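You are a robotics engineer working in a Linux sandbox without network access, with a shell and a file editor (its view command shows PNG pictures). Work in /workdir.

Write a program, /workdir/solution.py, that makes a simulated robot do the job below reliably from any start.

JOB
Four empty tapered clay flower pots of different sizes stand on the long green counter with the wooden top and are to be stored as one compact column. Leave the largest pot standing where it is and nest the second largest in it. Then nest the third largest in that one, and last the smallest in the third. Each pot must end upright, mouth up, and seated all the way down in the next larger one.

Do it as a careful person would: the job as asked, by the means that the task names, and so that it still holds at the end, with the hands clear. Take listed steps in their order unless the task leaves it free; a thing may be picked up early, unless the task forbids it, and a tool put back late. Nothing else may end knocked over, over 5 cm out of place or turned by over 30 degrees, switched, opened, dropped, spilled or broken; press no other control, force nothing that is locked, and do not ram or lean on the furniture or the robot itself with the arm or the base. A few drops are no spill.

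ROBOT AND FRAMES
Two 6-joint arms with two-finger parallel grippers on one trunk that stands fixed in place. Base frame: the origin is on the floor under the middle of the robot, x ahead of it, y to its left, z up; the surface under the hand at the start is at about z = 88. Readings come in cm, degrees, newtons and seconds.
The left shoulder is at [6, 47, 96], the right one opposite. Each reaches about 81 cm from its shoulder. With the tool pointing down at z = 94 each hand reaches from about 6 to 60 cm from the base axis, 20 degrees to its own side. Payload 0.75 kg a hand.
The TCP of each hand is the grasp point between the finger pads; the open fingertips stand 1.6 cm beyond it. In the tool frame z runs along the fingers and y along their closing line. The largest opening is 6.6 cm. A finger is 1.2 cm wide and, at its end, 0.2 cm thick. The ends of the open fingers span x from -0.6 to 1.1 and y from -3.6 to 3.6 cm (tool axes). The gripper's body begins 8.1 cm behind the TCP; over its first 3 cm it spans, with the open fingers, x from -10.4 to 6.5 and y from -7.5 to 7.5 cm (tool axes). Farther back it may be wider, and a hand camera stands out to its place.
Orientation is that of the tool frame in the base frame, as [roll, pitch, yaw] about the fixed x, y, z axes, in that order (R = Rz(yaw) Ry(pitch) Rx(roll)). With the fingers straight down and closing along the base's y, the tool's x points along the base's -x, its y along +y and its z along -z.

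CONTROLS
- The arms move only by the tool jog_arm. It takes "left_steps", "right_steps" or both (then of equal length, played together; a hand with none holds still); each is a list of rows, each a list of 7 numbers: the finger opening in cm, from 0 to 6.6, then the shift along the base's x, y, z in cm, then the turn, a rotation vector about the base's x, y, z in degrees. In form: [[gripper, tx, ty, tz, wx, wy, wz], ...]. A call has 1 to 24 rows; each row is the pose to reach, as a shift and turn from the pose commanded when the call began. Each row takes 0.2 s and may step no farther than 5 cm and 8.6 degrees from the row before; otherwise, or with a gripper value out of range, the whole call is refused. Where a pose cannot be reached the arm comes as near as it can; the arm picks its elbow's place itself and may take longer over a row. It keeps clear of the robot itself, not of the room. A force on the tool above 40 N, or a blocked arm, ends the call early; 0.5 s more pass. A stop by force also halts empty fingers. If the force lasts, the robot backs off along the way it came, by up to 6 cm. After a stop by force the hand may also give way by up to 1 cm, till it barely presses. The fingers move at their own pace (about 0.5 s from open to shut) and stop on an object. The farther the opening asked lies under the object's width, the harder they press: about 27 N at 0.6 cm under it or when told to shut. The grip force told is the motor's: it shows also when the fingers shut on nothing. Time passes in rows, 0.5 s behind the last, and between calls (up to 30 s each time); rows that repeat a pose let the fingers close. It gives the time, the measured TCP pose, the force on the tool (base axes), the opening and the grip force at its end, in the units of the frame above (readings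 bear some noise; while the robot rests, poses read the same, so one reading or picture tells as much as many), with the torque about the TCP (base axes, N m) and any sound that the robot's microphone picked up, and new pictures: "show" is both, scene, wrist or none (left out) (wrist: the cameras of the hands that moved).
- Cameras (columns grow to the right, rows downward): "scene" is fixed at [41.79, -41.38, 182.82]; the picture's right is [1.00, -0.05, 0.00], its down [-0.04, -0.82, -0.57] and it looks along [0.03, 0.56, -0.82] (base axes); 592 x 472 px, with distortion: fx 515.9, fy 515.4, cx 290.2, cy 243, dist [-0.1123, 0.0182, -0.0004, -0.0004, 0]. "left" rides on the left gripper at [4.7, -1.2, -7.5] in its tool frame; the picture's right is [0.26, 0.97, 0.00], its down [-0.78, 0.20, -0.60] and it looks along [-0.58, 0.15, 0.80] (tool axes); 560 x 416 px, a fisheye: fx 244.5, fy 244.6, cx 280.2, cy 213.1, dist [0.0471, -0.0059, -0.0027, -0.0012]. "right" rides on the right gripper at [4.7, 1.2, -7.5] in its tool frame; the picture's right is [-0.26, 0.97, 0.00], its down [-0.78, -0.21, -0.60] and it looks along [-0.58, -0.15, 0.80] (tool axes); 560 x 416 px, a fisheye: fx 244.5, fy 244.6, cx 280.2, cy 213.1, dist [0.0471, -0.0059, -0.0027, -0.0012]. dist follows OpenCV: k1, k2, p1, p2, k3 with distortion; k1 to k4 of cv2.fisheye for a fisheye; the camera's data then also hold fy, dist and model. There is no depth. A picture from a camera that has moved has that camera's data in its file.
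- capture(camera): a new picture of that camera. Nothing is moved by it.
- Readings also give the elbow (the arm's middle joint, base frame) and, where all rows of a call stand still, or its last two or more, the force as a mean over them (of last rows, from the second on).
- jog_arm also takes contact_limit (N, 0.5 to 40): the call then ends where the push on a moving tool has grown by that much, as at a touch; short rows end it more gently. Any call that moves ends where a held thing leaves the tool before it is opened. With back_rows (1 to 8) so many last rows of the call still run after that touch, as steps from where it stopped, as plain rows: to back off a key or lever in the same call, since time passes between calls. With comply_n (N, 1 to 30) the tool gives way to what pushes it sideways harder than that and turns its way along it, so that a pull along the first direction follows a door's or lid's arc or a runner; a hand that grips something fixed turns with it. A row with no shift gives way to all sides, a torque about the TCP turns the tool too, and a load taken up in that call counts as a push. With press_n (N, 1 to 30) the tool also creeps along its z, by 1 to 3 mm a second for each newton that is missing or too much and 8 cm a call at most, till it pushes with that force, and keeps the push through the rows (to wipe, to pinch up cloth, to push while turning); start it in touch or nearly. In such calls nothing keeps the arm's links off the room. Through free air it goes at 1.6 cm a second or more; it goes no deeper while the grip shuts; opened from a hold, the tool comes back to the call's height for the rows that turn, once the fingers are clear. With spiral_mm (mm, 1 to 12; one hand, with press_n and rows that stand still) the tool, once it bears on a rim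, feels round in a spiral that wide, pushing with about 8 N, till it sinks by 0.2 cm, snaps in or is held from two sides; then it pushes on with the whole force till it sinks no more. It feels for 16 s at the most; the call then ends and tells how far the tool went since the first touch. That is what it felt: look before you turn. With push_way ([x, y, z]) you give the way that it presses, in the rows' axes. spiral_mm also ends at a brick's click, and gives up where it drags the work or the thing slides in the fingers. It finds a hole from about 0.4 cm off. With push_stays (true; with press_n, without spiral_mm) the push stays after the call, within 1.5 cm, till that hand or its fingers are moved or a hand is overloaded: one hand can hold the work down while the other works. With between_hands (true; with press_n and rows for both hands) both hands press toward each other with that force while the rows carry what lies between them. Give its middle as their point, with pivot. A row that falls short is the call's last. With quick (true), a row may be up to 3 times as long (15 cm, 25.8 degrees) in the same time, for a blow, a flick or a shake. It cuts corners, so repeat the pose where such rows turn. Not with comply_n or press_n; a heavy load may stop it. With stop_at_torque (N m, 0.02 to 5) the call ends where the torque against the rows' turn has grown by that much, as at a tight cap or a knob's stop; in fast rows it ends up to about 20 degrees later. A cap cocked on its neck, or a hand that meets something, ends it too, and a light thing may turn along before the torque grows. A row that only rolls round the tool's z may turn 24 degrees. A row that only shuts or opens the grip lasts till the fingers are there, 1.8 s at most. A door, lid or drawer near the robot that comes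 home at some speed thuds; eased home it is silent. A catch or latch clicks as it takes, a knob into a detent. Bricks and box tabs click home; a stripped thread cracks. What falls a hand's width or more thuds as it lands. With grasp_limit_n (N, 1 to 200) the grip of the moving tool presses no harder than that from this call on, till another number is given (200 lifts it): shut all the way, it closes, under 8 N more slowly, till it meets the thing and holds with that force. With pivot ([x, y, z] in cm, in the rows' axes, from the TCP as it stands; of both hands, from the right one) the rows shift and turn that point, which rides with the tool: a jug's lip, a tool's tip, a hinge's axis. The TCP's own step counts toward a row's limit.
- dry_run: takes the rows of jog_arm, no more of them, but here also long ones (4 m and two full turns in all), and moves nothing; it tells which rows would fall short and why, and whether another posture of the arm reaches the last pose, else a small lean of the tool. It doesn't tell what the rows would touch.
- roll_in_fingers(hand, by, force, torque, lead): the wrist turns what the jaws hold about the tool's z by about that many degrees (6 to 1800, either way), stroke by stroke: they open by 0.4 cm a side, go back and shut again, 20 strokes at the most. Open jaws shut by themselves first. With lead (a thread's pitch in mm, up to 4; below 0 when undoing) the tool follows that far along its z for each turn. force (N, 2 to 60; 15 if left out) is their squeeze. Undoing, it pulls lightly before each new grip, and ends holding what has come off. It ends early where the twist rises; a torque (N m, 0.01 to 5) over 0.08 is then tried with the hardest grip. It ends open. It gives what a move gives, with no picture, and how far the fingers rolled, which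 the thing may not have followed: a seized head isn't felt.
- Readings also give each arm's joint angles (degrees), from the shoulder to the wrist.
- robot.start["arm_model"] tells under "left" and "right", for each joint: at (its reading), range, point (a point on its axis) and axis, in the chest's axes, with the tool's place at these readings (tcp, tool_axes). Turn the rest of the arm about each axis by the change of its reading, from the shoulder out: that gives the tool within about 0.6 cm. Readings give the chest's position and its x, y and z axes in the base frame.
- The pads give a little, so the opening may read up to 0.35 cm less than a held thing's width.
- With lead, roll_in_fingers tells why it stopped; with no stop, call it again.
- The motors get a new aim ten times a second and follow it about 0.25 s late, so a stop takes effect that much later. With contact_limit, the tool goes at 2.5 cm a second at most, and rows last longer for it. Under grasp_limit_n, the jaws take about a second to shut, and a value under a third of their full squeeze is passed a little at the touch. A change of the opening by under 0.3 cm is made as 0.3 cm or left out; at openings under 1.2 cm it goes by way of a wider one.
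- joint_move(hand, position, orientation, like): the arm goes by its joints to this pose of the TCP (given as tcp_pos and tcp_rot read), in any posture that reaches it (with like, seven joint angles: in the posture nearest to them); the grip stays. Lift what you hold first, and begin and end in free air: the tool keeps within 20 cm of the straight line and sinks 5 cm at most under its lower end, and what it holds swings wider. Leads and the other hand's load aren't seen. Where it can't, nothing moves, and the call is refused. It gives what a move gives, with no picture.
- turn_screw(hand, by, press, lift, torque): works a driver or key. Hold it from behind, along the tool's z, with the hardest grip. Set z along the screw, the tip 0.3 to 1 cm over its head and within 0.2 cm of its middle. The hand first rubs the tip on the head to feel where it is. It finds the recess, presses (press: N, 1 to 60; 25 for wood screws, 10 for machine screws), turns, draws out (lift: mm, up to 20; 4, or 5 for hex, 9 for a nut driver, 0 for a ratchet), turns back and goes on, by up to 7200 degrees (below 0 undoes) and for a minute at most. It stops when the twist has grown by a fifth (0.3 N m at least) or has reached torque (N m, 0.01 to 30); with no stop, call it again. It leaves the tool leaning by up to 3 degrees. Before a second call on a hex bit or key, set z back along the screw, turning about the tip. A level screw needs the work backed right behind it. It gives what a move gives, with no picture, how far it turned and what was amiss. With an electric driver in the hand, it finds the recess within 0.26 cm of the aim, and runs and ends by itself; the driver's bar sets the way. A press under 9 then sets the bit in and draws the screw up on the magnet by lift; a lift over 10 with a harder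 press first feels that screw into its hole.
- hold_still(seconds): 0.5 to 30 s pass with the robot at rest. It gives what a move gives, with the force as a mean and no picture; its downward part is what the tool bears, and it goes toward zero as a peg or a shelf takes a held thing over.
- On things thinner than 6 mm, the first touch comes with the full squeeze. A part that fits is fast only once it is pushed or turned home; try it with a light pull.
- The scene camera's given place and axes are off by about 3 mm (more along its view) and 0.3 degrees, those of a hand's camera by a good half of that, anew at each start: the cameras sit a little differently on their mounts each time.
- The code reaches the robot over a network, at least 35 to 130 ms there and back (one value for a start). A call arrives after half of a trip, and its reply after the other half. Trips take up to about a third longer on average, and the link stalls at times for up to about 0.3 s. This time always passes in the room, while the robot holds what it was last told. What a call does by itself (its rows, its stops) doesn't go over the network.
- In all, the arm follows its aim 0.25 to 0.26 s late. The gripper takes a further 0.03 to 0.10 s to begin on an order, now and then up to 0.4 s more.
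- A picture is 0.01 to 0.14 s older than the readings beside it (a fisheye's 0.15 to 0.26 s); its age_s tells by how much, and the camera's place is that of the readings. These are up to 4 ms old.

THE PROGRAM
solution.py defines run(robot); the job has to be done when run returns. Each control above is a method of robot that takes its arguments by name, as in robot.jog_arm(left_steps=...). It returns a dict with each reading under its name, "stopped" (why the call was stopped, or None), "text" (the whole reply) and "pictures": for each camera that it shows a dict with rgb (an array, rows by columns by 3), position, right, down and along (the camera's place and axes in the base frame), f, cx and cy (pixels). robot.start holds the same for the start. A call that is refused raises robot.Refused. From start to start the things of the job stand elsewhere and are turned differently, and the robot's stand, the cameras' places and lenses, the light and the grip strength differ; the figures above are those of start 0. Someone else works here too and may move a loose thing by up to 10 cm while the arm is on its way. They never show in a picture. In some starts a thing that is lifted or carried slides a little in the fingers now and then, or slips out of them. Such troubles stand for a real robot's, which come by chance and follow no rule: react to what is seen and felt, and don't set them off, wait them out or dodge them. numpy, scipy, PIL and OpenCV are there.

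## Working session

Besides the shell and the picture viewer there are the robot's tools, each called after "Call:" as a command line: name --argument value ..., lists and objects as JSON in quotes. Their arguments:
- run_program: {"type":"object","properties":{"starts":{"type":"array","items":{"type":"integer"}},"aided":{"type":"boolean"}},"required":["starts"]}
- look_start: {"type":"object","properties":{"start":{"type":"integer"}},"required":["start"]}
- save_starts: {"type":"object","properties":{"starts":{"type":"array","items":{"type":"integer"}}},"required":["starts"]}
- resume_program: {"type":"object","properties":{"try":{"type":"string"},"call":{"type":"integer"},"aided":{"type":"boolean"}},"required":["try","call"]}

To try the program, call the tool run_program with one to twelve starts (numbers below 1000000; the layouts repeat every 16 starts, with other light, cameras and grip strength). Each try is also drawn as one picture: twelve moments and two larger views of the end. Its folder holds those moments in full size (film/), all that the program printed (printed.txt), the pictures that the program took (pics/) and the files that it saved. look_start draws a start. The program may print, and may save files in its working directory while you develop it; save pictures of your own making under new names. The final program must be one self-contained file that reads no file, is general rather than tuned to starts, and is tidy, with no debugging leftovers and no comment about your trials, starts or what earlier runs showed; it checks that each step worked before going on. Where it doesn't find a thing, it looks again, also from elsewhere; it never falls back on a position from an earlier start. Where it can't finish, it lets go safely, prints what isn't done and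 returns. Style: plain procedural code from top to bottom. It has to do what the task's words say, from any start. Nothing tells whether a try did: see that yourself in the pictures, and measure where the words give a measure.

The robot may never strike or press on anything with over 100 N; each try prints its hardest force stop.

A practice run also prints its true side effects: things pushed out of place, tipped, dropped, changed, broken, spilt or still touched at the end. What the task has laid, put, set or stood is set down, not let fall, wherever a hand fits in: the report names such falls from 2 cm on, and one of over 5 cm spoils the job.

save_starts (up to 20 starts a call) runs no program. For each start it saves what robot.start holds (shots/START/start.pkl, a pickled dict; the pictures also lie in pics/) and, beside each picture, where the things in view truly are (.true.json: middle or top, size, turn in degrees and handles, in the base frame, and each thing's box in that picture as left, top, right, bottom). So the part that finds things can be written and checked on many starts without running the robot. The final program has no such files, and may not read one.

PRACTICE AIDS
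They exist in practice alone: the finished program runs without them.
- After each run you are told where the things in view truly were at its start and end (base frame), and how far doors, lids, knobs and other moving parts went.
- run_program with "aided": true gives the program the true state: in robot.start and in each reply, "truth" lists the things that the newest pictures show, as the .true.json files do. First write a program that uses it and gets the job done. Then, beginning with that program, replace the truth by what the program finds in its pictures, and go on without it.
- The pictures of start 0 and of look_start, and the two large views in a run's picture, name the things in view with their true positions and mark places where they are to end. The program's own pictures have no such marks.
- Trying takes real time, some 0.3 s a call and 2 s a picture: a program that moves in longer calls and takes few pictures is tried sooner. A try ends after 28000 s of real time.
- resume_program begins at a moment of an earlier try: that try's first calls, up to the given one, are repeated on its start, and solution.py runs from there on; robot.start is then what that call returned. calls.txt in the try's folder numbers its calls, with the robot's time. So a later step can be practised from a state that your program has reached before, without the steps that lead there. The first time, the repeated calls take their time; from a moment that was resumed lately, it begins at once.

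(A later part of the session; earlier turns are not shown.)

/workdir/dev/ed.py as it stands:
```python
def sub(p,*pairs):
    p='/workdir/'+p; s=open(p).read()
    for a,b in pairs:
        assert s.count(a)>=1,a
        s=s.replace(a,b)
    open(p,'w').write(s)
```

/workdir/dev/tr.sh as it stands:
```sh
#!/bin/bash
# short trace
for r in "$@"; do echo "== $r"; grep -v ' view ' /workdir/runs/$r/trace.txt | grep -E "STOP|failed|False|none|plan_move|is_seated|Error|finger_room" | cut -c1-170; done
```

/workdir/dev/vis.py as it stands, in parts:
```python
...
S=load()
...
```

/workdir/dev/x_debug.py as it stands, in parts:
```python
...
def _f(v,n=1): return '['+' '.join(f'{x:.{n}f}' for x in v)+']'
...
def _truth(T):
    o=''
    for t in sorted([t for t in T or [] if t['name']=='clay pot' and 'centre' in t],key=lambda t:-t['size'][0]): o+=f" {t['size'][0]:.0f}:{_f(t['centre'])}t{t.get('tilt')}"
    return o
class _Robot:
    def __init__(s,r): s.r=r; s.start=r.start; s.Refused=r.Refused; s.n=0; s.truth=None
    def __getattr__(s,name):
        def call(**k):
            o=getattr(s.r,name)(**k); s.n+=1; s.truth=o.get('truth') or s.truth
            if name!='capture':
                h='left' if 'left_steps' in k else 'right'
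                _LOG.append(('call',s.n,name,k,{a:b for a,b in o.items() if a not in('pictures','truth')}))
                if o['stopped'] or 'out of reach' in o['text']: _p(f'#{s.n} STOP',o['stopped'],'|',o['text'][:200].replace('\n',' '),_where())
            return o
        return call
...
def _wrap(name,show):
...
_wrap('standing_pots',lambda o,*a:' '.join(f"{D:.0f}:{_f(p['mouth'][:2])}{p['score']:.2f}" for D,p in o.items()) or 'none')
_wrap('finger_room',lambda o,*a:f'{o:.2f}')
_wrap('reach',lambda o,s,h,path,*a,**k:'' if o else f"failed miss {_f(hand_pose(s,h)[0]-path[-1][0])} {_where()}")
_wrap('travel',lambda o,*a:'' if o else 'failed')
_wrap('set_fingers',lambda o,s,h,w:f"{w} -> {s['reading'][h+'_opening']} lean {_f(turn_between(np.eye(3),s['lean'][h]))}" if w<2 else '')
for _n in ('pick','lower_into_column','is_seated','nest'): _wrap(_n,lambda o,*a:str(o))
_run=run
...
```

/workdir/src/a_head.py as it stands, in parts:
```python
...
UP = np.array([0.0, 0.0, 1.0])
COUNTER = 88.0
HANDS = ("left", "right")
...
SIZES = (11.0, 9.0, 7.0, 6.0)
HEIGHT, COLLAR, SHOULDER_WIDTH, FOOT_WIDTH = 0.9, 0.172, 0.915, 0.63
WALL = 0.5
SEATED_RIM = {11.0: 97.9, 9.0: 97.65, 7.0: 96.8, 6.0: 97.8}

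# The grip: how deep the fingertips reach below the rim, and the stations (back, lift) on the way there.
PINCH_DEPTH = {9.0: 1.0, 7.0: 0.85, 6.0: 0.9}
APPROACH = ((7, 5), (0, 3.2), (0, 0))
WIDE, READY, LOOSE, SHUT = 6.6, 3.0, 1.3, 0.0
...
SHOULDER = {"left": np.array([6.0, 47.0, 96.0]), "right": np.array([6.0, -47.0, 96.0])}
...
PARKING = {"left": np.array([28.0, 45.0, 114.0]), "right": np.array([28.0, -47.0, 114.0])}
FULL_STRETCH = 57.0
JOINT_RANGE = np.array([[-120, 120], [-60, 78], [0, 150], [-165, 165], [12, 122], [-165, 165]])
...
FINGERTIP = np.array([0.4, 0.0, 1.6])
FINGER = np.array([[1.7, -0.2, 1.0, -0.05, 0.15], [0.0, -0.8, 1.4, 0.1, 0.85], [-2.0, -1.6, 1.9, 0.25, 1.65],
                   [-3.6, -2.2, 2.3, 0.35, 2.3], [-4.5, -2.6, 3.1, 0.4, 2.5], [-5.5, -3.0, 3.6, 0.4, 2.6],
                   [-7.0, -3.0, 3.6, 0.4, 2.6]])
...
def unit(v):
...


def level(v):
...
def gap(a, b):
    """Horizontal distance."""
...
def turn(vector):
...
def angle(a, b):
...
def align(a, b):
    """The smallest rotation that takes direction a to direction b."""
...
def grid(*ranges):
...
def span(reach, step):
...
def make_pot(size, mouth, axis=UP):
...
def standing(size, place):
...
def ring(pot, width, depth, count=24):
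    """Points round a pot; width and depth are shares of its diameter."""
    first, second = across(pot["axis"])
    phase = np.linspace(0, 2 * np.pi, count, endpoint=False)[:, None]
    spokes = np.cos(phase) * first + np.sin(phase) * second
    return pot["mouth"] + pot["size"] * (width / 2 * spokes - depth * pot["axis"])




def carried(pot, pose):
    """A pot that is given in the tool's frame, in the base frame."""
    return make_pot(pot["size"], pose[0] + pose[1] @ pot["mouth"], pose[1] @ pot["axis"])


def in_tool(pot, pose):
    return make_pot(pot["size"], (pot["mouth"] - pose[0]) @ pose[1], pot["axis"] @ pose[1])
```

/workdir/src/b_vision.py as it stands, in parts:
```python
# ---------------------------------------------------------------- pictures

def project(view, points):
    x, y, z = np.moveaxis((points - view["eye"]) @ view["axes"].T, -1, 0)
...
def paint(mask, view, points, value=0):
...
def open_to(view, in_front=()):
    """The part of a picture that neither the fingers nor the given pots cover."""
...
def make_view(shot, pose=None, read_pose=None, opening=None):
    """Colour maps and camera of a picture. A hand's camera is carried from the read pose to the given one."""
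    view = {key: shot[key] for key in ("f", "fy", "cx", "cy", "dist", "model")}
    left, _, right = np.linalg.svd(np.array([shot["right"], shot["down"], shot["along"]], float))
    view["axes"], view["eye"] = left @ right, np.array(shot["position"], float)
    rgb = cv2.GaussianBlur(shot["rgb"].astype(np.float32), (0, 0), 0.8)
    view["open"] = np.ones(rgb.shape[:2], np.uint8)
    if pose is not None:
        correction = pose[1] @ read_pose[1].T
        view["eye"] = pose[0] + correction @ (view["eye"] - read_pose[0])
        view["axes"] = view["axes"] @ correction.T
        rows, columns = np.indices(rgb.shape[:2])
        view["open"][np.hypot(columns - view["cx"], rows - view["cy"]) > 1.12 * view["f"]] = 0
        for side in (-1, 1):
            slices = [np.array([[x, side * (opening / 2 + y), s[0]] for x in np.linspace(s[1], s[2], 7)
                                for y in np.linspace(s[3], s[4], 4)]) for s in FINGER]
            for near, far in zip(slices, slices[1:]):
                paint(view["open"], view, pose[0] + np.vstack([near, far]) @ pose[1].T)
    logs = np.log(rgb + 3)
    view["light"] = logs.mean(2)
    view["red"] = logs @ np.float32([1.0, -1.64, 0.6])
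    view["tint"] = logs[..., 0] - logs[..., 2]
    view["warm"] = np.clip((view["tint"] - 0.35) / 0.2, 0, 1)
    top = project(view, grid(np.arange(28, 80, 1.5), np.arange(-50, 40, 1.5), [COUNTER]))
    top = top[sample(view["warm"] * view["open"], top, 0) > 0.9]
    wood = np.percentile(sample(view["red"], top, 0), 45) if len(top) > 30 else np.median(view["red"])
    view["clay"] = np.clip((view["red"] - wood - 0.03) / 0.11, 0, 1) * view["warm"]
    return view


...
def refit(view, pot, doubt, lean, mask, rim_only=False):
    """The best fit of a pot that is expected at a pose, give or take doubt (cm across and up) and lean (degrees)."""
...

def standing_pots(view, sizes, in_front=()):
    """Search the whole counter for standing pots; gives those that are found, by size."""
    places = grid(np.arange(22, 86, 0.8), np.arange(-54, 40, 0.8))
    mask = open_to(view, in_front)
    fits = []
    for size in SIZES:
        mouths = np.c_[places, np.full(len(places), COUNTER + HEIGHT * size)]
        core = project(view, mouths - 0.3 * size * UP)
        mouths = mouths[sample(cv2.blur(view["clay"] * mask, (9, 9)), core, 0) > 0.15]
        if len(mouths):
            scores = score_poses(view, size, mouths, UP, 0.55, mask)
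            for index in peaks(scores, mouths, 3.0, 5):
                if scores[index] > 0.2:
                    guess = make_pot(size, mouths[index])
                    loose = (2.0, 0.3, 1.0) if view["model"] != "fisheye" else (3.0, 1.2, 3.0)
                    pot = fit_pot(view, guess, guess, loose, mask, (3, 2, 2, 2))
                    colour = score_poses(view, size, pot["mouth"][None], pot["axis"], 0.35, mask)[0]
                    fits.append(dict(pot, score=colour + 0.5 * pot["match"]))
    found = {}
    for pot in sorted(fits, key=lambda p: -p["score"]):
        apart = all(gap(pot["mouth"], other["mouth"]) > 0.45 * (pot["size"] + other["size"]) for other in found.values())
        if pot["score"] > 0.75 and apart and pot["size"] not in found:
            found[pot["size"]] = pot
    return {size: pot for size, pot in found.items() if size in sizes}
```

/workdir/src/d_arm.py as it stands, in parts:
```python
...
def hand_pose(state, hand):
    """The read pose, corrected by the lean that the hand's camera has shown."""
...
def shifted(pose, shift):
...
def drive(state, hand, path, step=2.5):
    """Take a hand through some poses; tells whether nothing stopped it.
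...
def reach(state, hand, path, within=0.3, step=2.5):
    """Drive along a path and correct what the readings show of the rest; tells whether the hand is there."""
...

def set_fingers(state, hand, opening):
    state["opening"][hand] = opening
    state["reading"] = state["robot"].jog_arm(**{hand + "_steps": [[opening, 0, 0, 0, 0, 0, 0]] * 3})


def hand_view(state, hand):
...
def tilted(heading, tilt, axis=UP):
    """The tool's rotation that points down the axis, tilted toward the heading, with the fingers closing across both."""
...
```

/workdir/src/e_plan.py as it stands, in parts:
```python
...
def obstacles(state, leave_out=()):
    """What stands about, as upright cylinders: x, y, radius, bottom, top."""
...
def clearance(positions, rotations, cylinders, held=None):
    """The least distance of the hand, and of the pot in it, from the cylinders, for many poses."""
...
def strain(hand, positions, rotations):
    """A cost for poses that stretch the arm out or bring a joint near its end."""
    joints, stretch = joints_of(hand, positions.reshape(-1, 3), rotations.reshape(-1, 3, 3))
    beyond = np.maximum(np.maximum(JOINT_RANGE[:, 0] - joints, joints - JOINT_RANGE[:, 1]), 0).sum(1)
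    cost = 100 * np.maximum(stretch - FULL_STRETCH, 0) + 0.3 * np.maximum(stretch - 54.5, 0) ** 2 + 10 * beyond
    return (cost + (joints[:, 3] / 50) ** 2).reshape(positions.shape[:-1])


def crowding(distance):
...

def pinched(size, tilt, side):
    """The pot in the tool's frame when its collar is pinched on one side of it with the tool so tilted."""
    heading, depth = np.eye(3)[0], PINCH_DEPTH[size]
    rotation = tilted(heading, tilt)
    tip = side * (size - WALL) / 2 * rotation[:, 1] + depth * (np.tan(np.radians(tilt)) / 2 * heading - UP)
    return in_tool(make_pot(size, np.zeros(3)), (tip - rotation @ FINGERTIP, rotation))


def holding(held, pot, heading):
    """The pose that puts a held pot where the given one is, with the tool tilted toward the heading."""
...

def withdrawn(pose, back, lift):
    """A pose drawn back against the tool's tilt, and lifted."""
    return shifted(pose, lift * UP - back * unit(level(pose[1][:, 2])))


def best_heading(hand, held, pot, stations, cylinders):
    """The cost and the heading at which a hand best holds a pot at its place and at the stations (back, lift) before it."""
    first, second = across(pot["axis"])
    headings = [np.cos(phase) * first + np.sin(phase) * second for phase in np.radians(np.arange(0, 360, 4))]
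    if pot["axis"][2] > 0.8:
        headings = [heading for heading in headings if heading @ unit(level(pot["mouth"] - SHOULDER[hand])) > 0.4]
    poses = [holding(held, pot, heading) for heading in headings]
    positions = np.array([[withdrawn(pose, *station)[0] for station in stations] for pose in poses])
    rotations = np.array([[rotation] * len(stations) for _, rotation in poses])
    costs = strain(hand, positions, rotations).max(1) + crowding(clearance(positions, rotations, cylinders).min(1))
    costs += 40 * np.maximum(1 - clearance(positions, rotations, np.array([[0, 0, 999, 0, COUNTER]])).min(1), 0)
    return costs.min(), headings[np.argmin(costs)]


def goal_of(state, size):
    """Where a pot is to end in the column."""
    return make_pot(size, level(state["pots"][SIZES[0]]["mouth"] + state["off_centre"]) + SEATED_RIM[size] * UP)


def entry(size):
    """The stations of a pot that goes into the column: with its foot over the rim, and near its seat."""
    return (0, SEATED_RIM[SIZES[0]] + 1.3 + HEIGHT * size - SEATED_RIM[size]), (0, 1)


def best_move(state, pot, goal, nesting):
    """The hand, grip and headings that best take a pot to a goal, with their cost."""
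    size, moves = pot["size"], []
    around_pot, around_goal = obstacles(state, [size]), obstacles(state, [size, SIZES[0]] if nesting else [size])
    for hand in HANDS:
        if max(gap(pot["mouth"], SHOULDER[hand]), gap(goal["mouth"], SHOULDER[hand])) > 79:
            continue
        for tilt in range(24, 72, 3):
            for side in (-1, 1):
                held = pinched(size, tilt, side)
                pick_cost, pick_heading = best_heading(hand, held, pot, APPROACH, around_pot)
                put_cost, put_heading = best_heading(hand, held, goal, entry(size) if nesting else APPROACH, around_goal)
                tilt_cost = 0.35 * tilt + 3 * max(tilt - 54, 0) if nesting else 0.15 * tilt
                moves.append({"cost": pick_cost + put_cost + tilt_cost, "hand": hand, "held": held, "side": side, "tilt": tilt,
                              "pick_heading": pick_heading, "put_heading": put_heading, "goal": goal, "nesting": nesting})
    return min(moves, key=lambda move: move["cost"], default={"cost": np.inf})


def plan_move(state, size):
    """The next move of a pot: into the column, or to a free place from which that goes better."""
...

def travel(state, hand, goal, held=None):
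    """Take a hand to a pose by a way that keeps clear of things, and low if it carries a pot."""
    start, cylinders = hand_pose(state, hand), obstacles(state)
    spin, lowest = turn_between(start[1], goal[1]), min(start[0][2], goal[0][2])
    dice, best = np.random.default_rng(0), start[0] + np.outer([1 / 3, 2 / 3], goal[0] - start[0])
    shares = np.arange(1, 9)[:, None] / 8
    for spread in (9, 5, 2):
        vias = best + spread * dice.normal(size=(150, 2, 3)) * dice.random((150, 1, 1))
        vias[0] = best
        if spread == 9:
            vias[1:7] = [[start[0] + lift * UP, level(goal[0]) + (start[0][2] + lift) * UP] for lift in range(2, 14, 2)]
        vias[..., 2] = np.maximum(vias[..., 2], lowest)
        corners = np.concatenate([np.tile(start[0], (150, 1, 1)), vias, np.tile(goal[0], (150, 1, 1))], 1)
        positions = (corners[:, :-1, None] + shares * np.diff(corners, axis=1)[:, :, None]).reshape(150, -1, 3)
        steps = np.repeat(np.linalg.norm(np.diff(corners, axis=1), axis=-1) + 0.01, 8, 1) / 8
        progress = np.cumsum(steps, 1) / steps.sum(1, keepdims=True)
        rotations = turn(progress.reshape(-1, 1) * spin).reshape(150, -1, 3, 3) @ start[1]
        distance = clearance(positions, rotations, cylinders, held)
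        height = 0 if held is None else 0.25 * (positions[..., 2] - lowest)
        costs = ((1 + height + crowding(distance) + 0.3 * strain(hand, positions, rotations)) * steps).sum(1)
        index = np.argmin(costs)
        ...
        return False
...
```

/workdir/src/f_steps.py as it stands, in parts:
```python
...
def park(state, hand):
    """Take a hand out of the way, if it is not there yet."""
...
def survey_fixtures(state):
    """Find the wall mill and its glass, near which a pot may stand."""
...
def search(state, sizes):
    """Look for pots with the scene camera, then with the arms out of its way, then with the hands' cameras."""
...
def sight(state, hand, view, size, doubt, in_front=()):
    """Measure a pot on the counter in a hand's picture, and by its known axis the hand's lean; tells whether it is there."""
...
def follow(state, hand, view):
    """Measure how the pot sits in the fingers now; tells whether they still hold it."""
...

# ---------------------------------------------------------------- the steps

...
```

```bash
cd /workdir/dev; cat t_plan.py | head -40; python t_plan.py 2>&1 | cut -c1-210 | head -40
```

```text
from vis import S; from data import *; import time,sys
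np.set_printoptions(suppress=True,precision=1,linewidth=200)
TP={0:(74.7,-15,3.5,-4.9),1:(69.7,-30,3.5,4),2:(74.7,-30,1.4,0),3:(69.7,-20,0,0),4:(74.7,-25,3.5,-3.9),5:(74.7,-15,3.5,-3.8),6:(74.7,-25,3.5,-4.2),7:(74.7,-30,3.5,-3.1),8:(69.7,-30,0,0),9:(69.7,-10,3.5,-4.5),10:(79.7,-10,3.5,-4.8),11:(74.7,-15,0,0),12:(69.7,-20,0,0),13:(69.7,-40,-.6,0),14:(69.7,-20,0,0),15:(69.7,-30,0,0)}
for s in range(16):
    x,y,gx,gy=TP[s]
    st={'pots':{D:S.standing(D,(a,b)) for D,a,b in pots(s)},'off_centre':np.zeros(3),'fixtures':np.vstack([S.MILL+[x,y,0,0,0],[x+gx,y+gy,4,0,97]])}
    o=f'{s:2d}'; t=time.time()
    for D in S.SIZES[1:]:
        for k in range(3):
            m=S.plan_move(st,D)
            if m is None: o+=' NONE'; break
            p=st['pots'][D]; P=S.holding(m['held'],p,m['pick_heading']); c=min(S.clearance(P[0]+l*S.UP,P[1],S.obstacles(st,[D])) for l in (0,3.5))
            az=lambda v:np.degrees(np.arctan2(v[1],v[0]))
            o+=f" | {D:.0f} {m['hand'][0]} t{m['tilt']} s{m['side']:+d} c{m['cost']:.0f} yaw{az(m['pick_heading'])-az(p['mouth']-S.SHOULDER[m['hand']]):+.0f} clr{c:.1f}"+('' if m['nesting'] else f" ->{m['goal']['mouth'][:2]}")
            if m['nesting']: del st['pots'][D]; break
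            st['pots'][D]=m['goal']
    print(o,f'{time.time()-t:.1f}s')
 0 | 9 l t54 s-1 c21 yaw+65 clr8.4 | 7 r t51 s+1 c8 yaw-1 clr3.3 ->[42.  4.] | 7 l t51 s-1 c20 yaw-12 clr10.8 | 6 l t51 s-1 c19 yaw-5 clr10.4 5.3s
 1 | 9 r t33 s+1 c13 yaw+7 clr15.2 | 7 r t33 s+1 c12 yaw+4 clr7.1 | 6 r t30 s+1 c12 yaw+4 clr16.2 1.3s
 2 | 9 r t36 s+1 c14 yaw+3 clr16.7 | 7 r t51 s+1 c20 yaw-1 clr2.2 | 6 r t36 s+1 c13 yaw+3 clr15.7 1.3s
 3 | 9 l t42 s-1 c16 yaw-7 clr20.8 | 7 r t36 s+1 c17 yaw+44 clr2.0 | 6 r t36 s+1 c13 yaw+5 clr10.4 1.6s
 4 | 9 l t48 s-1 c18 yaw-4 clr11.1 | 7 r t48 s+1 c17 yaw+3 clr6.1 | 6 l t45 s-1 c17 yaw-7 clr5.6 1.6s
 5 | 9 r t54 s-1 c20 yaw-6 clr7.0 | 7 r t51 s-1 c19 yaw-4 clr7.7 | 6 l t48 s+1 c18 yaw+4 clr6.3 2.0s
 6 | 9 r t51 s+1 c20 yaw-2 clr19.6 | 7 r t51 s-1 c19 yaw+3 clr3.7 | 6 r t48 s-1 c19 yaw+6 clr11.8 1.3s
 7 | 9 r t27 s+1 c10 yaw+4 clr9.1 | 7 r t33 s+1 c12 yaw+21 clr2.7 | 6 r t24 s-1 c9 yaw-2 clr10.5 1.6s
 8 | 9 r t27 s+1 c11 yaw+3 clr9.9 | 7 r t27 s-1 c10 yaw-4 clr5.4 | 6 r t27 s-1 c10 yaw-6 clr17.8 1.3s
 9 | 9 l t39 s-1 c15 yaw-7 clr21.0 | 7 r t54 s+1 c10 yaw+14 clr2.7 ->[36. 14.] | 7 l t39 s-1 c14 yaw-2 clr9.4 | 6 l t36 s+1 c14 yaw+4 clr7.2 5.7s
10 | 9 l t51 s+1 c21 yaw-4 clr8.9 | 7 r t66 s+1 c18 yaw+13 clr2.0 ->[38. -6.] | 7 l t51 s-1 c19 yaw-3 clr16.4 | 6 r t24 s-1 c4 yaw-2 clr6.7 ->[44. -2.] | 6 l t51 s+1 c19 yaw+2 clr6.8 8.5s
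11 | 9 l t42 s-1 c16 yaw-4 clr11.6 | 7 r t51 s-1 c20 yaw+6 clr7.8 | 6 l t42 s+1 c15 yaw+4 clr6.5 1.7s
12 | 9 l t24 s-1 c9 yaw-6 clr15.1 | 7 r t45 s+1 c17 yaw+3 clr10.2 | 6 l t24 s-1 c9 yaw-3 clr10.1 2.0s
13 | 9 r t24 s+1 c8 yaw+4 clr18.0 | 7 r t24 s+1 c8 yaw+3 clr4.0 | 6 r t24 s-1 c8 yaw-5 clr14.4 1.4s
14 | 9 r t42 s+1 c16 yaw+14 clr4.2 | 7 r t30 s+1 c11 yaw+2 clr5.8 | 6 r t30 s+1 c11 yaw+4 clr17.8 1.7s
15 | 9 r t24 s+1 c9 yaw+26 clr13.2 | 7 r t45 s+1 c17 yaw+13 clr3.7 | 6 r t24 s-1 c8 yaw-5 clr7.2 1.6s
```

```bash
cd /workdir; cp -r src /workdir/tmp/src_v1; python - <<'E'
import sys; sys.path.insert(0,'dev')
from ed import sub
sub('src/a_head.py',
('0.9, 0.172, 0.915, 0.63\nWALL = 0.5\nSEATED_RIM = {11.0: 97.9, 9.0: 97.65, 7.0: 96.8, 6.0: 97.8}\n',
 '''0.9, 0.172, 0.93, 0.63
WALL = 0.43
LARGEST = SIZES[0]

# How far a pot's rim lies above that of the next larger: when it is seated, and when its collar is caught on an edge.
SEATED = {9.0: -0.95, 7.0: -1.3, 6.0: -0.17}
CAUGHT = {9.0: -0.3, 7.0: -0.3, 6.0: 1.03}
'''),
('FULL_STRETCH = 57.0','FULL_STRETCH = 56.8'),
('''depth * pot["axis"])




def carried''','''depth * pot["axis"])


def finger_points(side, opening, heights):
    """Points of a finger in the tool's frame, for each of some heights along the tool's z."""
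    x_from, x_to, y_from, y_to = (np.interp(-heights, -FINGER[:, 0], FINGER[:, k])[:, None] for k in range(1, 5))
    x, y = grid(np.linspace(0, 1, 7), np.linspace(0, 1, 3)).T
    return np.stack([x_from + x * (x_to - x_from), side * (opening / 2 + y_from + y * (y_to - y_from)), heights[:, None] + 0 * x], -1)


def carried'''))
sub('src/b_vision.py',
('''            slices = [np.array([[x, side * (opening / 2 + y), s[0]] for x in np.linspace(s[1], s[2], 7)
                                for y in np.linspace(s[3], s[4], 4)]) for s in FINGER]
''','''            slices = finger_points(side, opening, FINGER[:, 0])
'''),
('# ---------------------------------------------------------------- pictures','\n\n# ---------------------------------------------------------------- pictures'))
sub('src/d_arm.py',
('''def set_fingers(state, hand, opening):
    state["opening"][hand] = opening
    state["reading"] = state["robot"].jog_arm(**{hand + "_steps": [[opening, 0, 0, 0, 0, 0, 0]] * 3})
''','''def set_fingers(state, hand, opening, force=200):
    """Open or shut the fingers; gives the opening that they come to."""
    state["opening"][hand] = opening
    rows = [[opening, 0, 0, 0, 0, 0, 0]] * (3 if force > 8 else 8)
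    state["reading"] = state["robot"].jog_arm(**{hand + "_steps": rows}, grasp_limit_n=force)
    return state["reading"][hand + "_opening"]
'''))
sub('src/e_plan.py',
('0.3 * np.maximum(stretch - 54.5, 0) ** 2','0.5 * np.maximum(stretch - 54.5, 0) ** 2'),
('''def pinched(size, tilt, side):
    """The pot in the tool's frame when its collar is pinched on one side of it with the tool so tilted."""
    heading, depth = np.eye(3)[0], PINCH_DEPTH[size]
    rotation = tilted(heading, tilt)
    tip = side * (size - WALL) / 2 * rotation[:, 1] + depth''','''def pinched(size, tilt, side, radius, depth):
    """A pot in the tool's frame when the fingertips are on one side of it, so far from its axis and below its rim."""
    heading = np.eye(3)[0]
    rotation = tilted(heading, tilt)
    tip = side * radius * rotation[:, 1] + depth'''),
('''def withdrawn(pose, back, lift):
    """A pose drawn back against the tool's tilt, and lifted."""
    return shifted(pose, lift * UP - back * unit(level(pose[1][:, 2])))
''','''def withdrawn(pose, back, lift, tilt=0):
    """A pose drawn back against the tool's tilt, lifted, and tilted further."""
    heading = unit(level(pose[1][:, 2]))
    return pose[0] + lift * UP - back * heading, turn(tilt * np.cross(heading, UP)) @ pose[1]


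def awkwardness(hand, poses, stations, cylinders):
    """For each pose a cost of taking the hand there through the stations (back, lift, tilt)."""
    stops = [[withdrawn(pose, *station) for station in stations] for pose in poses]
    positions, rotations = (np.array([[stop[k] for stop in row] for row in stops]) for k in (0, 1))
    over_counter = clearance(positions, rotations, np.array([[0, 0, 999, 0, COUNTER]])).min(1)
    return (strain(hand, positions, rotations).max(1) + crowding(clearance(positions, rotations, cylinders).min(1))
            + 40 * np.maximum(1 - over_counter, 0))
'''),
('''    poses = [holding(held, pot, heading) for heading in headings]
    positions = np.array([[withdrawn(pose, *station)[0] for station in stations] for pose in poses])
    rotations = np.array([[rotation] * len(stations) for _, rotation in poses])
    costs = strain(hand, positions, rotations).max(1) + crowding(clearance(positions, rotations, cylinders).min(1))
    costs += 40 * np.maximum(1 - clearance(positions, rotations, np.array([[0, 0, 999, 0, COUNTER]])).min(1), 0)
''','''    costs = awkwardness(hand, [holding(held, pot, heading) for heading in headings], stations, cylinders)
'''),
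('np.arange(0, 360, 4)','np.arange(0, 360, 6)'),
('''def goal_of(state, size):
    """Where a pot is to end in the column."""
    return make_pot(size, level(state["pots"][SIZES[0]]["mouth"] + state["off_centre"]) + SEATED_RIM[size] * UP)


def entry(size):
    """The stations of a pot that goes into the column: with its foot over the rim, and near its seat."""
    return (0, SEATED_RIM[SIZES[0]] + 1.3 + HEIGHT * size - SEATED_RIM[size]), (0, 1)
''','''def in_column(state, size, rises=CAUGHT):
    """A pot in the middle of the column, with its rim so far above that of the next larger one."""
    rim = state["rims"][SIZES[SIZES.index(size) - 1]] + rises[size]
    return make_pot(size, state["pots"][LARGEST]["mouth"] + rim * UP)


def entry(state, size):
    """The stations of a pot that goes into the column: foot first over the rim, through the mouth, and near its seat."""
    top = 2.4 + HEIGHT * size + (state["pots"][LARGEST]["mouth"] - in_column(state, size)["mouth"])[2]
    return (1.1, top, 11), (0.5, top - 4.2, 5), (0, 2.6, 0)


def finger_room(state, pose, opening):
    """How far a hand must rise from a pose for its fingers to clear the rims of the column."""
    points = np.vstack([finger_points(side, opening, np.arange(FINGERTIP[2], -5, -0.1)) for side in (-1, 1)]).reshape(-1, 3)
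    points = pose[0] + points @ pose[1].T - state["pots"][LARGEST]["mouth"]
    radii = np.linalg.norm(level(points), axis=1)
    return max(np.max(rim - points[np.abs(radii - (size - WALL) / 2) < WALL / 2, 2], initial=-9) for size, rim in state["rims"].items())
'''),
('[size, SIZES[0]] if nesting','[size, LARGEST] if nesting'),
('for tilt in range(24, 72, 3):','for tilt in range(21, 72, 3):'),
('held = pinched(size, tilt, side)','held = pinched(size, tilt, side, (size - WALL) / 2, PINCH_DEPTH[size])'),
('entry(size) if nesting','entry(state, size) if nesting'),
('0.35 * tilt + 3 * max(tilt - 54, 0)','0.35 * tilt + 1.5 * max(tilt - 48, 0)'),
('goal_of(state, size)','in_column(state, size)'),
('''def travel(''','''def plan_squeeze(state, hand, size, way):
    """The grip and heading at which the fingers, one in a caught pot and one outside the column, best draw it that way."""
    pot, options = in_column(state, size), []
    for tilt, side, aside in grid(np.arange(15, 61, 5), [-1, 1], span(90, 7.5)):
        heading = side * np.cross(turn(aside * UP) @ way, UP)
        if heading @ level(pot["mouth"] - SHOULDER[hand]) > 0:
            held = pinched(size, tilt, side, (size / 2 - WALL + LARGEST / 2) / 2, 0.7)
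            options.append((0.1 * tilt + 0.25 * abs(aside), held, heading))
    poses = [holding(held, pot, heading) for _, held, heading in options]
    costs = awkwardness(hand, poses, APPROACH[1:], obstacles(state, [LARGEST])) + [option[0] for option in options]
    for index in np.argsort(costs)[:40]:
        if finger_room(state, poses[index], (LARGEST - size) / 2 + WALL + 1) < -0.2:
            return options[index][1:]
    return options[np.argmin(costs)][1:]


def travel('''))
s=open('src/f_steps.py').read()
i=s.index('# ---------------------------------------------------------------- the steps')
s=s[:i].replace('SIZES[0]','LARGEST')+'''def look_into_column(state, hand, size):
    """Where a pot's rim lies in the column, from the middle of the largest one's mouth; None if it is not seen there."""
    for back in (0, 3, -2):
        mouth = state["pots"][LARGEST]["mouth"]
        heading = unit(level(mouth - SHOULDER[hand]))
        rotations = [tilted(turn(aside * UP) @ heading, tilt) for tilt in range(15, 61, 5) for aside in span(30, 15)]
        poses = [(mouth - rotation @ [3, 0, 9 + back], rotation) for rotation in rotations]
        costs = awkwardness(hand, poses, [(0, 0)], obstacles(state, [LARGEST])) + [10 * pose[1][2, 2] for pose in poses]
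        travel(state, hand, poses[np.argmin(costs)])
        view = hand_view(state, hand)
        mask = open_to(view)
        column = refit(view, state["pots"][LARGEST], (1.5, 1.0), 4, mask)
        rim = find_rim(view, mask, column, state["rims"], size)
        if column["match"] > 0.55 and rim["match"] > 0.55:
            sight(state, hand, view, LARGEST, 1.5)
            return align(column["axis"], UP) @ (rim["mouth"] - column["mouth"])
    return None


# ---------------------------------------------------------------- the steps

def close_in(state, hand, size, pose_at):
    """Bring the open fingers down round a pot's wall, with a look before each move; tells whether they are there."""
    planned, there = state["pots"][size], False
    for station, doubt in zip(APPROACH[1:], (3.5, 1.4)):
        if not sight(state, hand, hand_view(state, hand), size, doubt):
            del state["pots"][size]
            return False
        if gap(state["pots"][size]["mouth"], planned["mouth"]) > 3.5:
            return False
        there = reach(state, hand, [withdrawn(pose_at(), *station)], step=1.2)
    for _ in range(3):
        if not sight(state, hand, hand_view(state, hand), size, 0.7):
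            return False
        miss = pose_at()[0] - hand_pose(state, hand)[0]
        if abs(miss[2]) < 0.15 and np.linalg.norm(miss) < 0.35:
            break
        there = reach(state, hand, [pose_at()], 0.15, 1.0)
    return there


def rise(state, hand, lift=4.5):
    pose = hand_pose(state, hand)
    reach(state, hand, [shifted(pose, 2 * UP), withdrawn(pose, 0.5, lift, 4)], 1.0, 1.0)


def pick(state, move):
    """Pinch a pot's collar and lift it; tells whether the hand holds it."""
    hand, size = move["hand"], move["held"]["size"]
    park(state, HANDS[hand == "left"])
    set_fingers(state, hand, READY)

    def pinch():
        return holding(move["held"], state["pots"][size], move["pick_heading"])

    travel(state, hand, withdrawn(pinch(), *APPROACH[0]))
    if not close_in(state, hand, size, pinch) or not 0.22 < set_fingers(state, hand, SHUT) < 1.4:
        set_fingers(state, hand, READY)
        rise(state, hand)
        return False
    state["origin"] = state["pots"].pop(size)
    state["held"] = in_tool(state["origin"], hand_pose(state, hand))
    reach(state, hand, [shifted(hand_pose(state, hand), 2.2 * UP)], 0.8, 0.8)
    return follow(state, hand, hand_view(state, hand))


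def let_go(state, hand):
    """Loosen the fingers and draw them up from the pot."""
    set_fingers(state, hand, LOOSE)
    state["held"] = None
    rise(state, hand)


def set_down(state, hand, goal):
    """Stand the held pot on the counter."""
    size = goal["size"]
    heading = best_heading(hand, state["held"], goal, APPROACH, obstacles(state))[1]
    travel(state, hand, shifted(holding(state["held"], goal, heading), 2.2 * UP), state["held"])
    if follow(state, hand, hand_view(state, hand)):
        pose = holding(state["held"], goal, heading)
        reach(state, hand, [shifted(pose, 0.8 * UP)], 0.4, 1.0)
        drive(state, hand, [shifted(pose, -0.5 * UP)], 0.4)
        state["pots"][size] = standing(size, carried(state["held"], hand_pose(state, hand))["mouth"])
        let_go(state, hand)


def lower_into_column(state, move):
    """Carry the held pot to the column, lower it as far as the fingers go and let it go."""
    hand, side, size = move["hand"], move["side"], state["held"]["size"]
    stations = entry(state, size)

    def seat():
        return holding(state["held"], in_column(state, size), move["put_heading"])

    def check(doubt):
        view = hand_view(state, hand)
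        return follow(state, hand, view) and sight(state, hand, view, LARGEST, doubt, [carried(state["held"], hand_pose(state, hand))])

    aside = -side * unit(level(seat()[1][:, 1]))
    travel(state, hand, shifted(withdrawn(seat(), 9, stations[0][1], 5), (3 + size / 2) * aside), state["held"])
    if not check(3.5):
        return
    reach(state, hand, [withdrawn(seat(), *stations[0])], 0.4, 1.2)
    for before, station in zip(stations, stations[1:]):
        check(1.4)
        if state["held"] is None:
            return
        reach(state, hand, [withdrawn(seat(), *before), withdrawn(seat(), *station)], 0.3, 1.0)
    check(0.8)
    if state["held"] is None:
        return
    pose = shifted(seat(), 0.1 * aside)
    room = max(finger_room(state, pose, WALL), 0)
    reach(state, hand, [shifted(pose, (room + 0.8) * UP)], 0.2, 0.6)
    drive(state, hand, [shifted(pose, (room - 0.1) * UP)], 0.3)
    let_go(state, hand)


def squeeze_home(state, hand, size, way):
    """Draw a caught pot across the middle of the column with a light squeeze, so that its collar slips off the edge."""
    held, heading = plan_squeeze(state, hand, size, way)
    opening = (LARGEST - size) / 2 + WALL + 2

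    def straddle():
        return holding(held, in_column(state, size), heading)

    set_fingers(state, hand, opening)
    travel(state, hand, withdrawn(straddle(), 3, 5))
    if close_in(state, hand, LARGEST, straddle):
        set_fingers(state, hand, SHUT, 4)
        set_fingers(state, hand, opening)
    rise(state, hand)


def settle(state, hand, size):
    """Work a pot that is in the column down to its seat; tells whether it is in the column."""
    outer = state["rims"][SIZES[SIZES.index(size) - 1]]
    for tries_left in range(5, -1, -1):
        if not search(state, [LARGEST]):
            return False
        set_fingers(state, hand, READY)
        rim = look_into_column(state, hand, size)
        if rim is None:
            return False
        if rim[2] - outer < (SEATED[size] + CAUGHT[size]) / 2:
            state["rims"][size] = outer + SEATED[size]
            return True
        if tries_left:
            squeeze_home(state, hand, size, unit(-level(rim)))
    print(f"Not done: the pot of {size:.0f} cm is in the column, but not all the way down.")
    state["rims"][size] = outer + CAUGHT[size]
    return True


def nest(state, size):
    """Bring one pot into the column, trying anew after whatever goes wrong; tells whether it is there."""
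    for _ in range(8):
        if not search(state, [LARGEST, size]):
            return False
        move = plan_move(state, size)
        if move is None:
            return False
        if not pick(state, move):
            continue
        if not move["nesting"]:
            set_down(state, move["hand"], move["goal"])
            continue
        lower_into_column(state, move)
        if state["held"] is not None:
            set_down(state, move["hand"], state["origin"])
        elif settle(state, move["hand"], size):
            return True
    return False


def run(robot):
    state = {"robot": robot, "reading": robot.start, "pots": {}, "rims": {LARGEST: 0.0}, "held": None, "fixtures": np.zeros((0, 5)),
             "lean": {hand: np.eye(3) for hand in HANDS}, "opening": {hand: WIDE for hand in HANDS}}
    search(state, SIZES)
    survey_fixtures(state)
    for index, size in enumerate(SIZES[1:], 1):
        if not nest(state, size):
            print("Not done: the pots of", ", ".join(f"{rest:.0f} cm" for rest in SIZES[index:]), "are not nested.")
            break
    for hand in HANDS:
        park(state, hand)
'''
open('src/f_steps.py','w').write(s)
sub('src/b_vision.py',('''def standing_pots(''','''def find_rim(view, mask, column, rims, size):
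    """The rim of a pot in the column, whose other rims lie at the given heights: the better fit of seated and caught."""
    outer, fits = rims[SIZES[SIZES.index(size) - 1]], []
    for rise in (outer + SEATED[size], outer + CAUGHT[size]):
        visible = mask
        for other, height in rims.items():
            if height > rise:
                mouth = np.zeros(mask.shape, np.uint8)
                paint(mouth, view, ring(dict(column, size=other), 1 - 2 * WALL / other, -height / other), 1)
                visible = visible * mouth
        expected = make_pot(size, column["mouth"] + rise * column["axis"], column["axis"])
        fits.append(refit(view, expected, (0.6, 0.4), 3, visible, True))
    return max(fits, key=lambda fit: fit["match"])


def standing_pots('''))
sub('dev/x_debug.py',
("o+=f\" {t['size'][0]:.0f}:{_f(t['centre'])}t{t.get('tilt')}\"","o+=f\" {t['size'][0]:.0f}:{_f(t['centre'])}t{t.get('tilt')}y{t['yaw']:.0f}\""),
("_wrap('finger_room',lambda o,*a:f'{o:.2f}')","_wrap('finger_room',lambda o,s,p,w:f'{o:.2f}' if w<1 else '')\n_wrap('look_into_column',lambda o,s,h,D:f'{D} '+('none' if o is None else _f(o,2))+_rel(D))\n_wrap('plan_squeeze',lambda o,s,h,D,w:f\"way {np.degrees(np.arctan2(w[1],w[0])):.0f} aside {abs(90-angle(w,o[1])):.0f} tilt {angle(-UP,o[0]['axis']):.0f}\")"),
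("lambda o,s,h,w:f\"{w} ->","lambda o,s,h,w,f=200:f\"{w} f{f} ->"),
("for _n in ('pick','lower_into_column','is_seated','nest')","for _n in ('pick','close_in','settle','nest')"),
("class _Robot:","""def _rel(D):
    P={round(t['size'][0]):t for t in _ST['robot'].truth or [] if t['name']=='clay pot' and 'centre' in t}
    if 11 not in P or D not in P: return ''
    d=np.array(P[D]['centre'])-P[11]['centre']+(.45*D-4.95)*UP
    return f" true {_f(d)} t{P[D]['tilt']} dyaw {(P[D]['yaw']-P[11]['yaw']+11.25)%22.5-11.25:.0f}"
class _Robot:"""))
open('dev/tr.sh','w').write('''#!/bin/bash
for r in "$@"; do echo "== $r"; grep -v ' view ' /workdir/runs/$r/trace.txt | grep -E "STOP|failed|False|none|plan_move|look_into_column:|plan_squeeze|f4 ->|Error|finger_room" | cut -c1-170; done
''')
sub('dev/t_plan.py',("'off_centre':np.zeros(3)","'rims':{11.0:0,9.0:-.95,7.0:-2.25}"),("f\" | {D:.0f} {m['hand'][0]} t{m['tilt']} s{m['side']:+d} c{m['cost']:.0f} yaw{az(m['pick_heading'])-az(p['mouth']-S.SHOULDER[m['hand']]):+.0f} clr{c:.1f}\"","f\" | {D:.0f}{m['hand'][0]} t{m['tilt']} c{m['cost']:.0f} clr{c:.0f}\""))
E
python build.py dev/x_debug.py; cat dev/vis.py | head -12; cd dev; python t_plan.py
```

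```text
1085 lines
import cv2, numpy as np
def load():
    import glob, types
    S=types.ModuleType('S'); exec(compile(''.join(open(f).read() for f in sorted(glob.glob('/workdir/src/[a-y]_*.py'))),'main','exec'),S.__dict__); return S
S=load()
def draw(rgb,view,pots,scale=2,gamma=.65,mask=None,rim=()):
    im=(255*(rgb[:,:,::-1]/255.)**gamma).astype(np.uint8)
    im=cv2.resize(im,None,fx=scale,fy=scale,interpolation=cv2.INTER_CUBIC)
    if mask is not None:
        cs,_=cv2.findContours(cv2.resize((mask>0).astype(np.uint8),None,fx=scale,fy=scale,interpolation=cv2.INTER_NEAREST),cv2.RETR_LIST,cv2.CHAIN_APPROX_NONE); cv2.drawContours(im,cs,-1,(255,255,0),1)
    for k,p in enumerate(list(pots)+list(rim)):
        if p is None: continue
 0 | 9l t48 c17 clr11 | 7r t51 c8 clr3 ->[42.  4.] | 7l t48 c17 clr10 | 6l t48 c19 clr10 5.3s
 1 | 9r t27 c10 clr15 | 7r t27 c10 clr7 | 6r t27 c10 clr15 1.3s
 2 | 9r t33 c12 clr11 | 7r t33 c21 clr1 | 6r t30 c11 clr16 1.3s
 3 | 9l t36 c13 clr23 | 7r t30 c14 clr2 | 6r t30 c11 clr10 1.6s
 4 | 9l t42 c15 clr9 | 7r t45 c16 clr6 | 6r t42 c15 clr10 1.6s
 5 | 9l t45 c17 clr17 | 7r t48 c17 clr7 | 6l t45 c17 clr10 1.9s
 6 | 9r t45 c17 clr13 | 7r t48 c17 clr3 | 6r t45 c17 clr12 1.4s
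 7 | 9r t21 c7 clr9 | 7r t33 c12 clr3 | 6r t21 c8 clr10 1.7s
 8 | 9r t21 c8 clr4 | 7r t21 c8 clr5 | 6r t21 c8 clr17 1.4s
 9 | 9l t33 c12 clr21 | 7r t54 c10 clr3 ->[36. 14.] | 7l t33 c12 clr10 | 6l t33 c12 clr11 5.4s
10 | 9l t48 c17 clr10 | 7r t66 c18 clr2 ->[42.  4.] | 7l t45 c17 clr13 | 6r t21 c3 clr6 ->[38. -6.] | 6l t48 c17 clr12 8.6s
11 | 9l t36 c13 clr11 | 7r t48 c17 clr8 | 6l t36 c13 clr6 1.6s
12 | 9l t21 c7 clr14 | 7r t39 c15 clr9 | 6l t21 c7 clr10 1.9s
13 | 9r t21 c7 clr18 | 7r t21 c7 clr4 | 6r t21 c7 clr15 1.3s
14 | 9l t42 c16 clr10 | 7r t24 c9 clr6 | 6r t24 c9 clr16 1.6s
15 | 9r t24 c9 clr13 | 7r t48 c17 clr4 | 6r t21 c7 clr7 1.6s
```

Call:
run_program --starts '[8,3,6,13]' --aided true

```text
start 8: the program ran to its end; ended at 112 s after 65 calls; force stops 0; side effects: clay pot was pushed out of place; clay pot was dropped, not set down; picture: runs/011_start8/film.png
truly, at the start (base frame, cm): clay pot middle [32.8, 4.8, 92.0], turned -7.0 degrees; clay pot top [46.6, -5.0, 88.5], turned 82.0 degrees; clay pot middle [50.2, -28.8, 91.1], turned 179.0 degrees; clay pot top [32.8, 4.8, 88.5], turned -7.0 degrees; clay pot middle [36.1, -31.2, 90.7], turned -96.0 degrees; clay pot top [50.2, -28.8, 88.5], turned 179.0 degrees; batter jug middle [36.9, 39.8, 93.0], turned 30.0 degrees; waffle iron lid middle [47.8, 67.0, 98.0], turned to -0.0 degrees (shut 0.0, open 105.0); waffle iron middle [49.5, 67.0, 92.7], turned -90.0 degrees; coffee mill crank middle [65.6, -33.8, 109.5], turned to 0.0 degrees (shut 0.0, open 360.0); clay pot middle [46.6, -5.0, 92.9], turned 82.0 degrees; cream jug middle [62.6, 32.6, 94.0], turned 10.0 degrees
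truly, at the end (base frame, cm): clay pot middle [26.0, -46.0, 92.9], turned -85.0 degrees; clay pot top [26.0, -46.0, 88.5], turned 5.0 degrees; clay pot middle [50.2, -28.8, 91.1], turned 179.0 degrees; clay pot top [26.0, -46.0, 89.4], turned -85.0 degrees; clay pot middle [36.1, -31.2, 90.7], turned -96.0 degrees; clay pot top [50.2, -28.8, 88.5], turned 179.0 degrees; clay pot middle [26.0, -46.0, 92.9], turned 5.0 degrees; batter jug middle [36.9, 39.8, 93.0], turned 30.0 degrees; waffle iron lid middle [47.8, 67.0, 98.0], turned to -0.0 degrees (shut 0.0, open 105.0); kettle lid middle [55.1, -68.5, 109.5], turned to -0.0 degrees (shut 0.0, open 82.0); waffle iron middle [49.5, 67.0, 92.7], turned -90.0 degrees; kettle switch middle [45.4, -73.7, 91.8], turned to 0.0 degrees (shut 0.0, open 14.0); coffee mill crank middle [65.6, -33.8, 109.5], turned to 0.0 degrees (shut 0.0, open 360.0); kettle middle [55.0, -71.3, 99.4], turned -90.0 degrees; slice of bread middle [32.4, -78.0, 88.7]; kettle base middle [55.0, -68.2, 89.1], turned -90.0 degrees
truly, parts that move: waffle iron lid turns from 0 (shut) to 105 (open) degrees: -0 at the start, -0 to -0 on the way, -0 at the end; coffee mill crank turns from 0 (shut) to 360 (open) degrees: 0 at the start, 0 to 0 on the way, 0 at the end; Bougies drawer slides from 0 (shut) to 409 (open) mm: 0 at the start, 0 to 0 on the way, 0 at the end; kettle lid turns from 0 (shut) to 82 (open) degrees: -0 at the start, -0 to -0 on the way, -0 at the end; Bouchons drawer slides from 0 (shut) to 409 (open) mm: 0 at the start, 0 to 0 on the way, 0 at the end; Serviettes drawer slides from 0 (shut) to 409 (open) mm: 0 at the start, 0 to 0 on the way, 0 at the end; kettle switch turns from 0 (shut) to 14 (open) degrees: 0 at the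 start, 0 to 0 on the way, 0 at the end
Not done: the pots of 9 cm, 7 cm, 6 cm are not nested.

start 3: the program ran to its end; ended at 255 s after 145 calls; force stops 0; side effects: none; picture: runs/011_start3/film.png
truly, at the start (base frame, cm): clay pot middle [33.1, 22.0, 92.0], turned 67.0 degrees; clay pot middle [58.7, -25.7, 91.1], turned -40.0 degrees; clay pot top [33.1, 22.0, 88.5], turned 67.0 degrees; clay pot middle [32.8, -5.9, 90.7], turned -20.0 degrees; clay pot top [58.7, -25.7, 88.5], turned -40.0 degrees; clay pot middle [48.1, -1.5, 92.9], turned -179.0 degrees; coffee mill crank middle [65.6, -23.8, 109.5], turned to 0.0 degrees (shut 0.0, open 360.0)
truly, at the end (base frame, cm): clay pot middle [50.6, 1.8, 92.9], turned 59.0 degrees; clay pot top [50.6, 1.8, 88.5], turned -166.0 degrees; clay pot middle [50.6, 1.8, 92.6], turned -31.0 degrees; clay pot top [50.6, 1.8, 89.4], turned 59.0 degrees; clay pot middle [50.6, 1.6, 96.4], turned -1.0 degrees; clay pot top [50.6, 1.8, 89.9], turned -31.0 degrees; batter jug middle [36.9, 49.8, 93.0], turned 30.0 degrees; kettle lid middle [55.1, -58.5, 109.5], turned to -0.0 degrees (shut 0.0, open 82.0); kettle switch middle [45.4, -63.7, 91.8], turned to 0.0 degrees (shut 0.0, open 14.0); slice of bread middle [32.4, -68.0, 88.7]; kettle middle [55.0, -61.3, 99.4], turned -90.0 degrees; kettle base middle [55.0, -58.2, 89.1], turned -90.0 degrees; waffle iron lid middle [47.8, 77.0, 98.0], turned to -0.0 degrees (shut 0.0, open 105.0); cream jug middle [62.6, 42.6, 94.0], turned 10.0 degrees; slice of bread middle [32.4, -83.0, 88.7]; waffle iron middle [49.5, 77.0, 92.7], turned -90.0 degrees
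truly, parts that move: coffee mill crank turns from 0 (shut) to 360 (open) degrees: 0 at the start, 0 to 0 on the way, 0 at the end; waffle iron lid turns from 0 (shut) to 105 (open) degrees: -0 at the start, -0 to -0 on the way, -0 at the end; kettle lid turns from 0 (shut) to 82 (open) degrees: -0 at the start, -0 to -0 on the way, -0 at the end; Bougies drawer slides from 0 (shut) to 409 (open) mm: 0 at the start, 0 to 0 on the way, 0 at the end; Bouchons drawer slides from 0 (shut) to 409 (open) mm: 0 at the start, 0 to 0 on the way, 0 at the end; Serviettes drawer slides from 0 (shut) to 409 (open) mm: 0 at the start, 0 to 0 on the way, 0 at the end; kettle switch turns from 0 (shut) to 14 (open) degrees: 0 at the start, 0 to 0 on the way, 0 at the end; Moules drawer slides from 0 (shut) to 409 (open) mm: 0 at the start, 0 to 0 on the way, 0 at the end
Not done: the pots of 6 cm are not nested.

start 6: the program ran to its end; ended at 252 s after 149 calls; force stops 0; side effects: clay pot tipped; picture: runs/011_start6/film.png
truly, at the start (base frame, cm): clay pot middle [33.6, 0.7, 92.0], turned 96.0 degrees; clay pot middle [64.3, -35.3, 91.1], turned -152.0 degrees; clay pot top [33.6, 0.7, 88.5], turned 96.0 degrees; clay pot middle [49.3, -19.8, 90.7], turned 27.0 degrees; clay pot top [64.3, -35.3, 88.5], turned -152.0 degrees; batter jug middle [41.9, 44.8, 93.0], turned 30.0 degrees; waffle iron lid middle [52.8, 72.0, 98.0], turned to -0.0 degrees (shut 0.0, open 105.0); coffee mill crank middle [70.5, -28.8, 109.5], turned to 0.0 degrees (shut 0.0, open 360.0); waffle iron middle [54.5, 72.0, 92.7], turned -90.0 degrees; clay pot middle [59.2, -5.1, 92.9], turned 173.0 degrees
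truly, at the end (base frame, cm): clay pot middle [61.1, -4.9, 93.6], turned 51.0 degrees; clay pot middle [63.8, -35.4, 90.8], turned -123.0 degrees; clay pot middle [49.3, -19.8, 90.7], turned 27.0 degrees; clay pot top [66.4, -35.7, 90.2], turned -123.0 degrees; batter jug middle [41.9, 44.8, 93.0], turned 30.0 degrees; kettle lid middle [60.1, -63.5, 109.5], turned to -0.0 degrees (shut 0.0, open 82.0); slice of bread middle [37.4, -73.0, 88.7]; kettle switch middle [50.3, -68.7, 91.8], turned to 0.0 degrees (shut 0.0, open 14.0); waffle iron lid middle [52.8, 72.0, 98.0], turned to -0.0 degrees (shut 0.0, open 105.0); kettle middle [60.0, -66.3, 99.4], turned -90.0 degrees; kettle base middle [60.0, -63.2, 89.1], turned -90.0 degrees; waffle iron middle [54.5, 72.0, 92.7], turned -90.0 degrees
truly, parts that move: waffle iron lid turns from 0 (shut) to 105 (open) degrees: -0 at the start, -0 to -0 on the way, -0 at the end; coffee mill crank turns from 0 (shut) to 360 (open) degrees: 0 at the start, 0 to 0 on the way, 0 at the end; Bougies drawer slides from 0 (shut) to 409 (open) mm: 0 at the start, 0 to 0 on the way, 0 at the end; kettle lid turns from 0 (shut) to 82 (open) degrees: -0 at the start, -0 to -0 on the way, -0 at the end; Bouchons drawer slides from 0 (shut) to 409 (open) mm: 0 at the start, 0 to 0 on the way, 0 at the end; Moules drawer slides from 0 (shut) to 409 (open) mm: 0 at the start, 0 to 0 on the way, 0 at the end; kettle switch turns from 0 (shut) to 14 (open) degrees: 0 at the start, 0 to 0 on the way, 0 at the end
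Not done: the pot of 9 cm is in the column, but not all the way down.
Not done: the pots of 7 cm, 6 cm are not nested.

start 13: the program ran to its end; ended at 289 s after 171 calls; force stops 0; side effects: none; picture: runs/011_start13/film.png
truly, at the start (base frame, cm): clay pot middle [29.4, 4.8, 92.0], turned 1.0 degrees; clay pot middle [56.4, -30.0, 91.1], turned 97.0 degrees; clay pot top [29.4, 4.8, 88.5], turned 1.0 degrees; clay pot middle [39.9, -38.2, 90.7], turned -70.0 degrees; clay pot top [56.4, -30.0, 88.5], turned 97.0 degrees; waffle iron lid middle [47.8, 57.0, 98.0], turned to -0.0 degrees (shut 0.0, open 105.0); batter jug middle [36.9, 29.8, 93.0], turned 30.0 degrees; clay pot middle [48.3, -14.5, 92.9], turned 15.0 degrees; waffle iron middle [49.5, 57.0, 92.7], turned -90.0 degrees; coffee mill crank middle [65.5, -43.8, 109.5], turned to 0.0 degrees (shut 0.0, open 360.0)
truly, at the end (base frame, cm): clay pot middle [50.8, -16.0, 92.9], turned -43.0 degrees; clay pot middle [50.8, -16.0, 92.5], turned 92.0 degrees; clay pot middle [50.8, -16.0, 93.8], turned -43.0 degrees; waffle iron lid middle [47.8, 57.0, 98.0], turned to -0.0 degrees (shut 0.0, open 105.0); batter jug middle [36.9, 29.8, 93.0], turned 30.0 degrees; waffle iron middle [49.5, 57.0, 92.7], turned -90.0 degrees
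truly, parts that move: waffle iron lid turns from 0 (shut) to 105 (open) degrees: -0 at the start, -0 to -0 on the way, -0 at the end; coffee mill crank turns from 0 (shut) to 360 (open) degrees: 0 at the start, 0 to 0 on the way, 0 at the end; Bougies drawer slides from 0 (shut) to 409 (open) mm: 0 at the start, 0 to 0 on the way, 0 at the end; Bouchons drawer slides from 0 (shut) to 409 (open) mm: 0 at the start, 0 to 0 on the way, 0 at the end; Serviettes drawer slides from 0 (shut) to 409 (open) mm: 0 at the start, 0 to 0 on the way, 0 at the end; waffle iron switch turns from 0 (shut) to 48 (open) degrees: 0 at the start, 0 to 0 on the way, 0 at the end
Not done: the pots of 6 cm are not nested.
```

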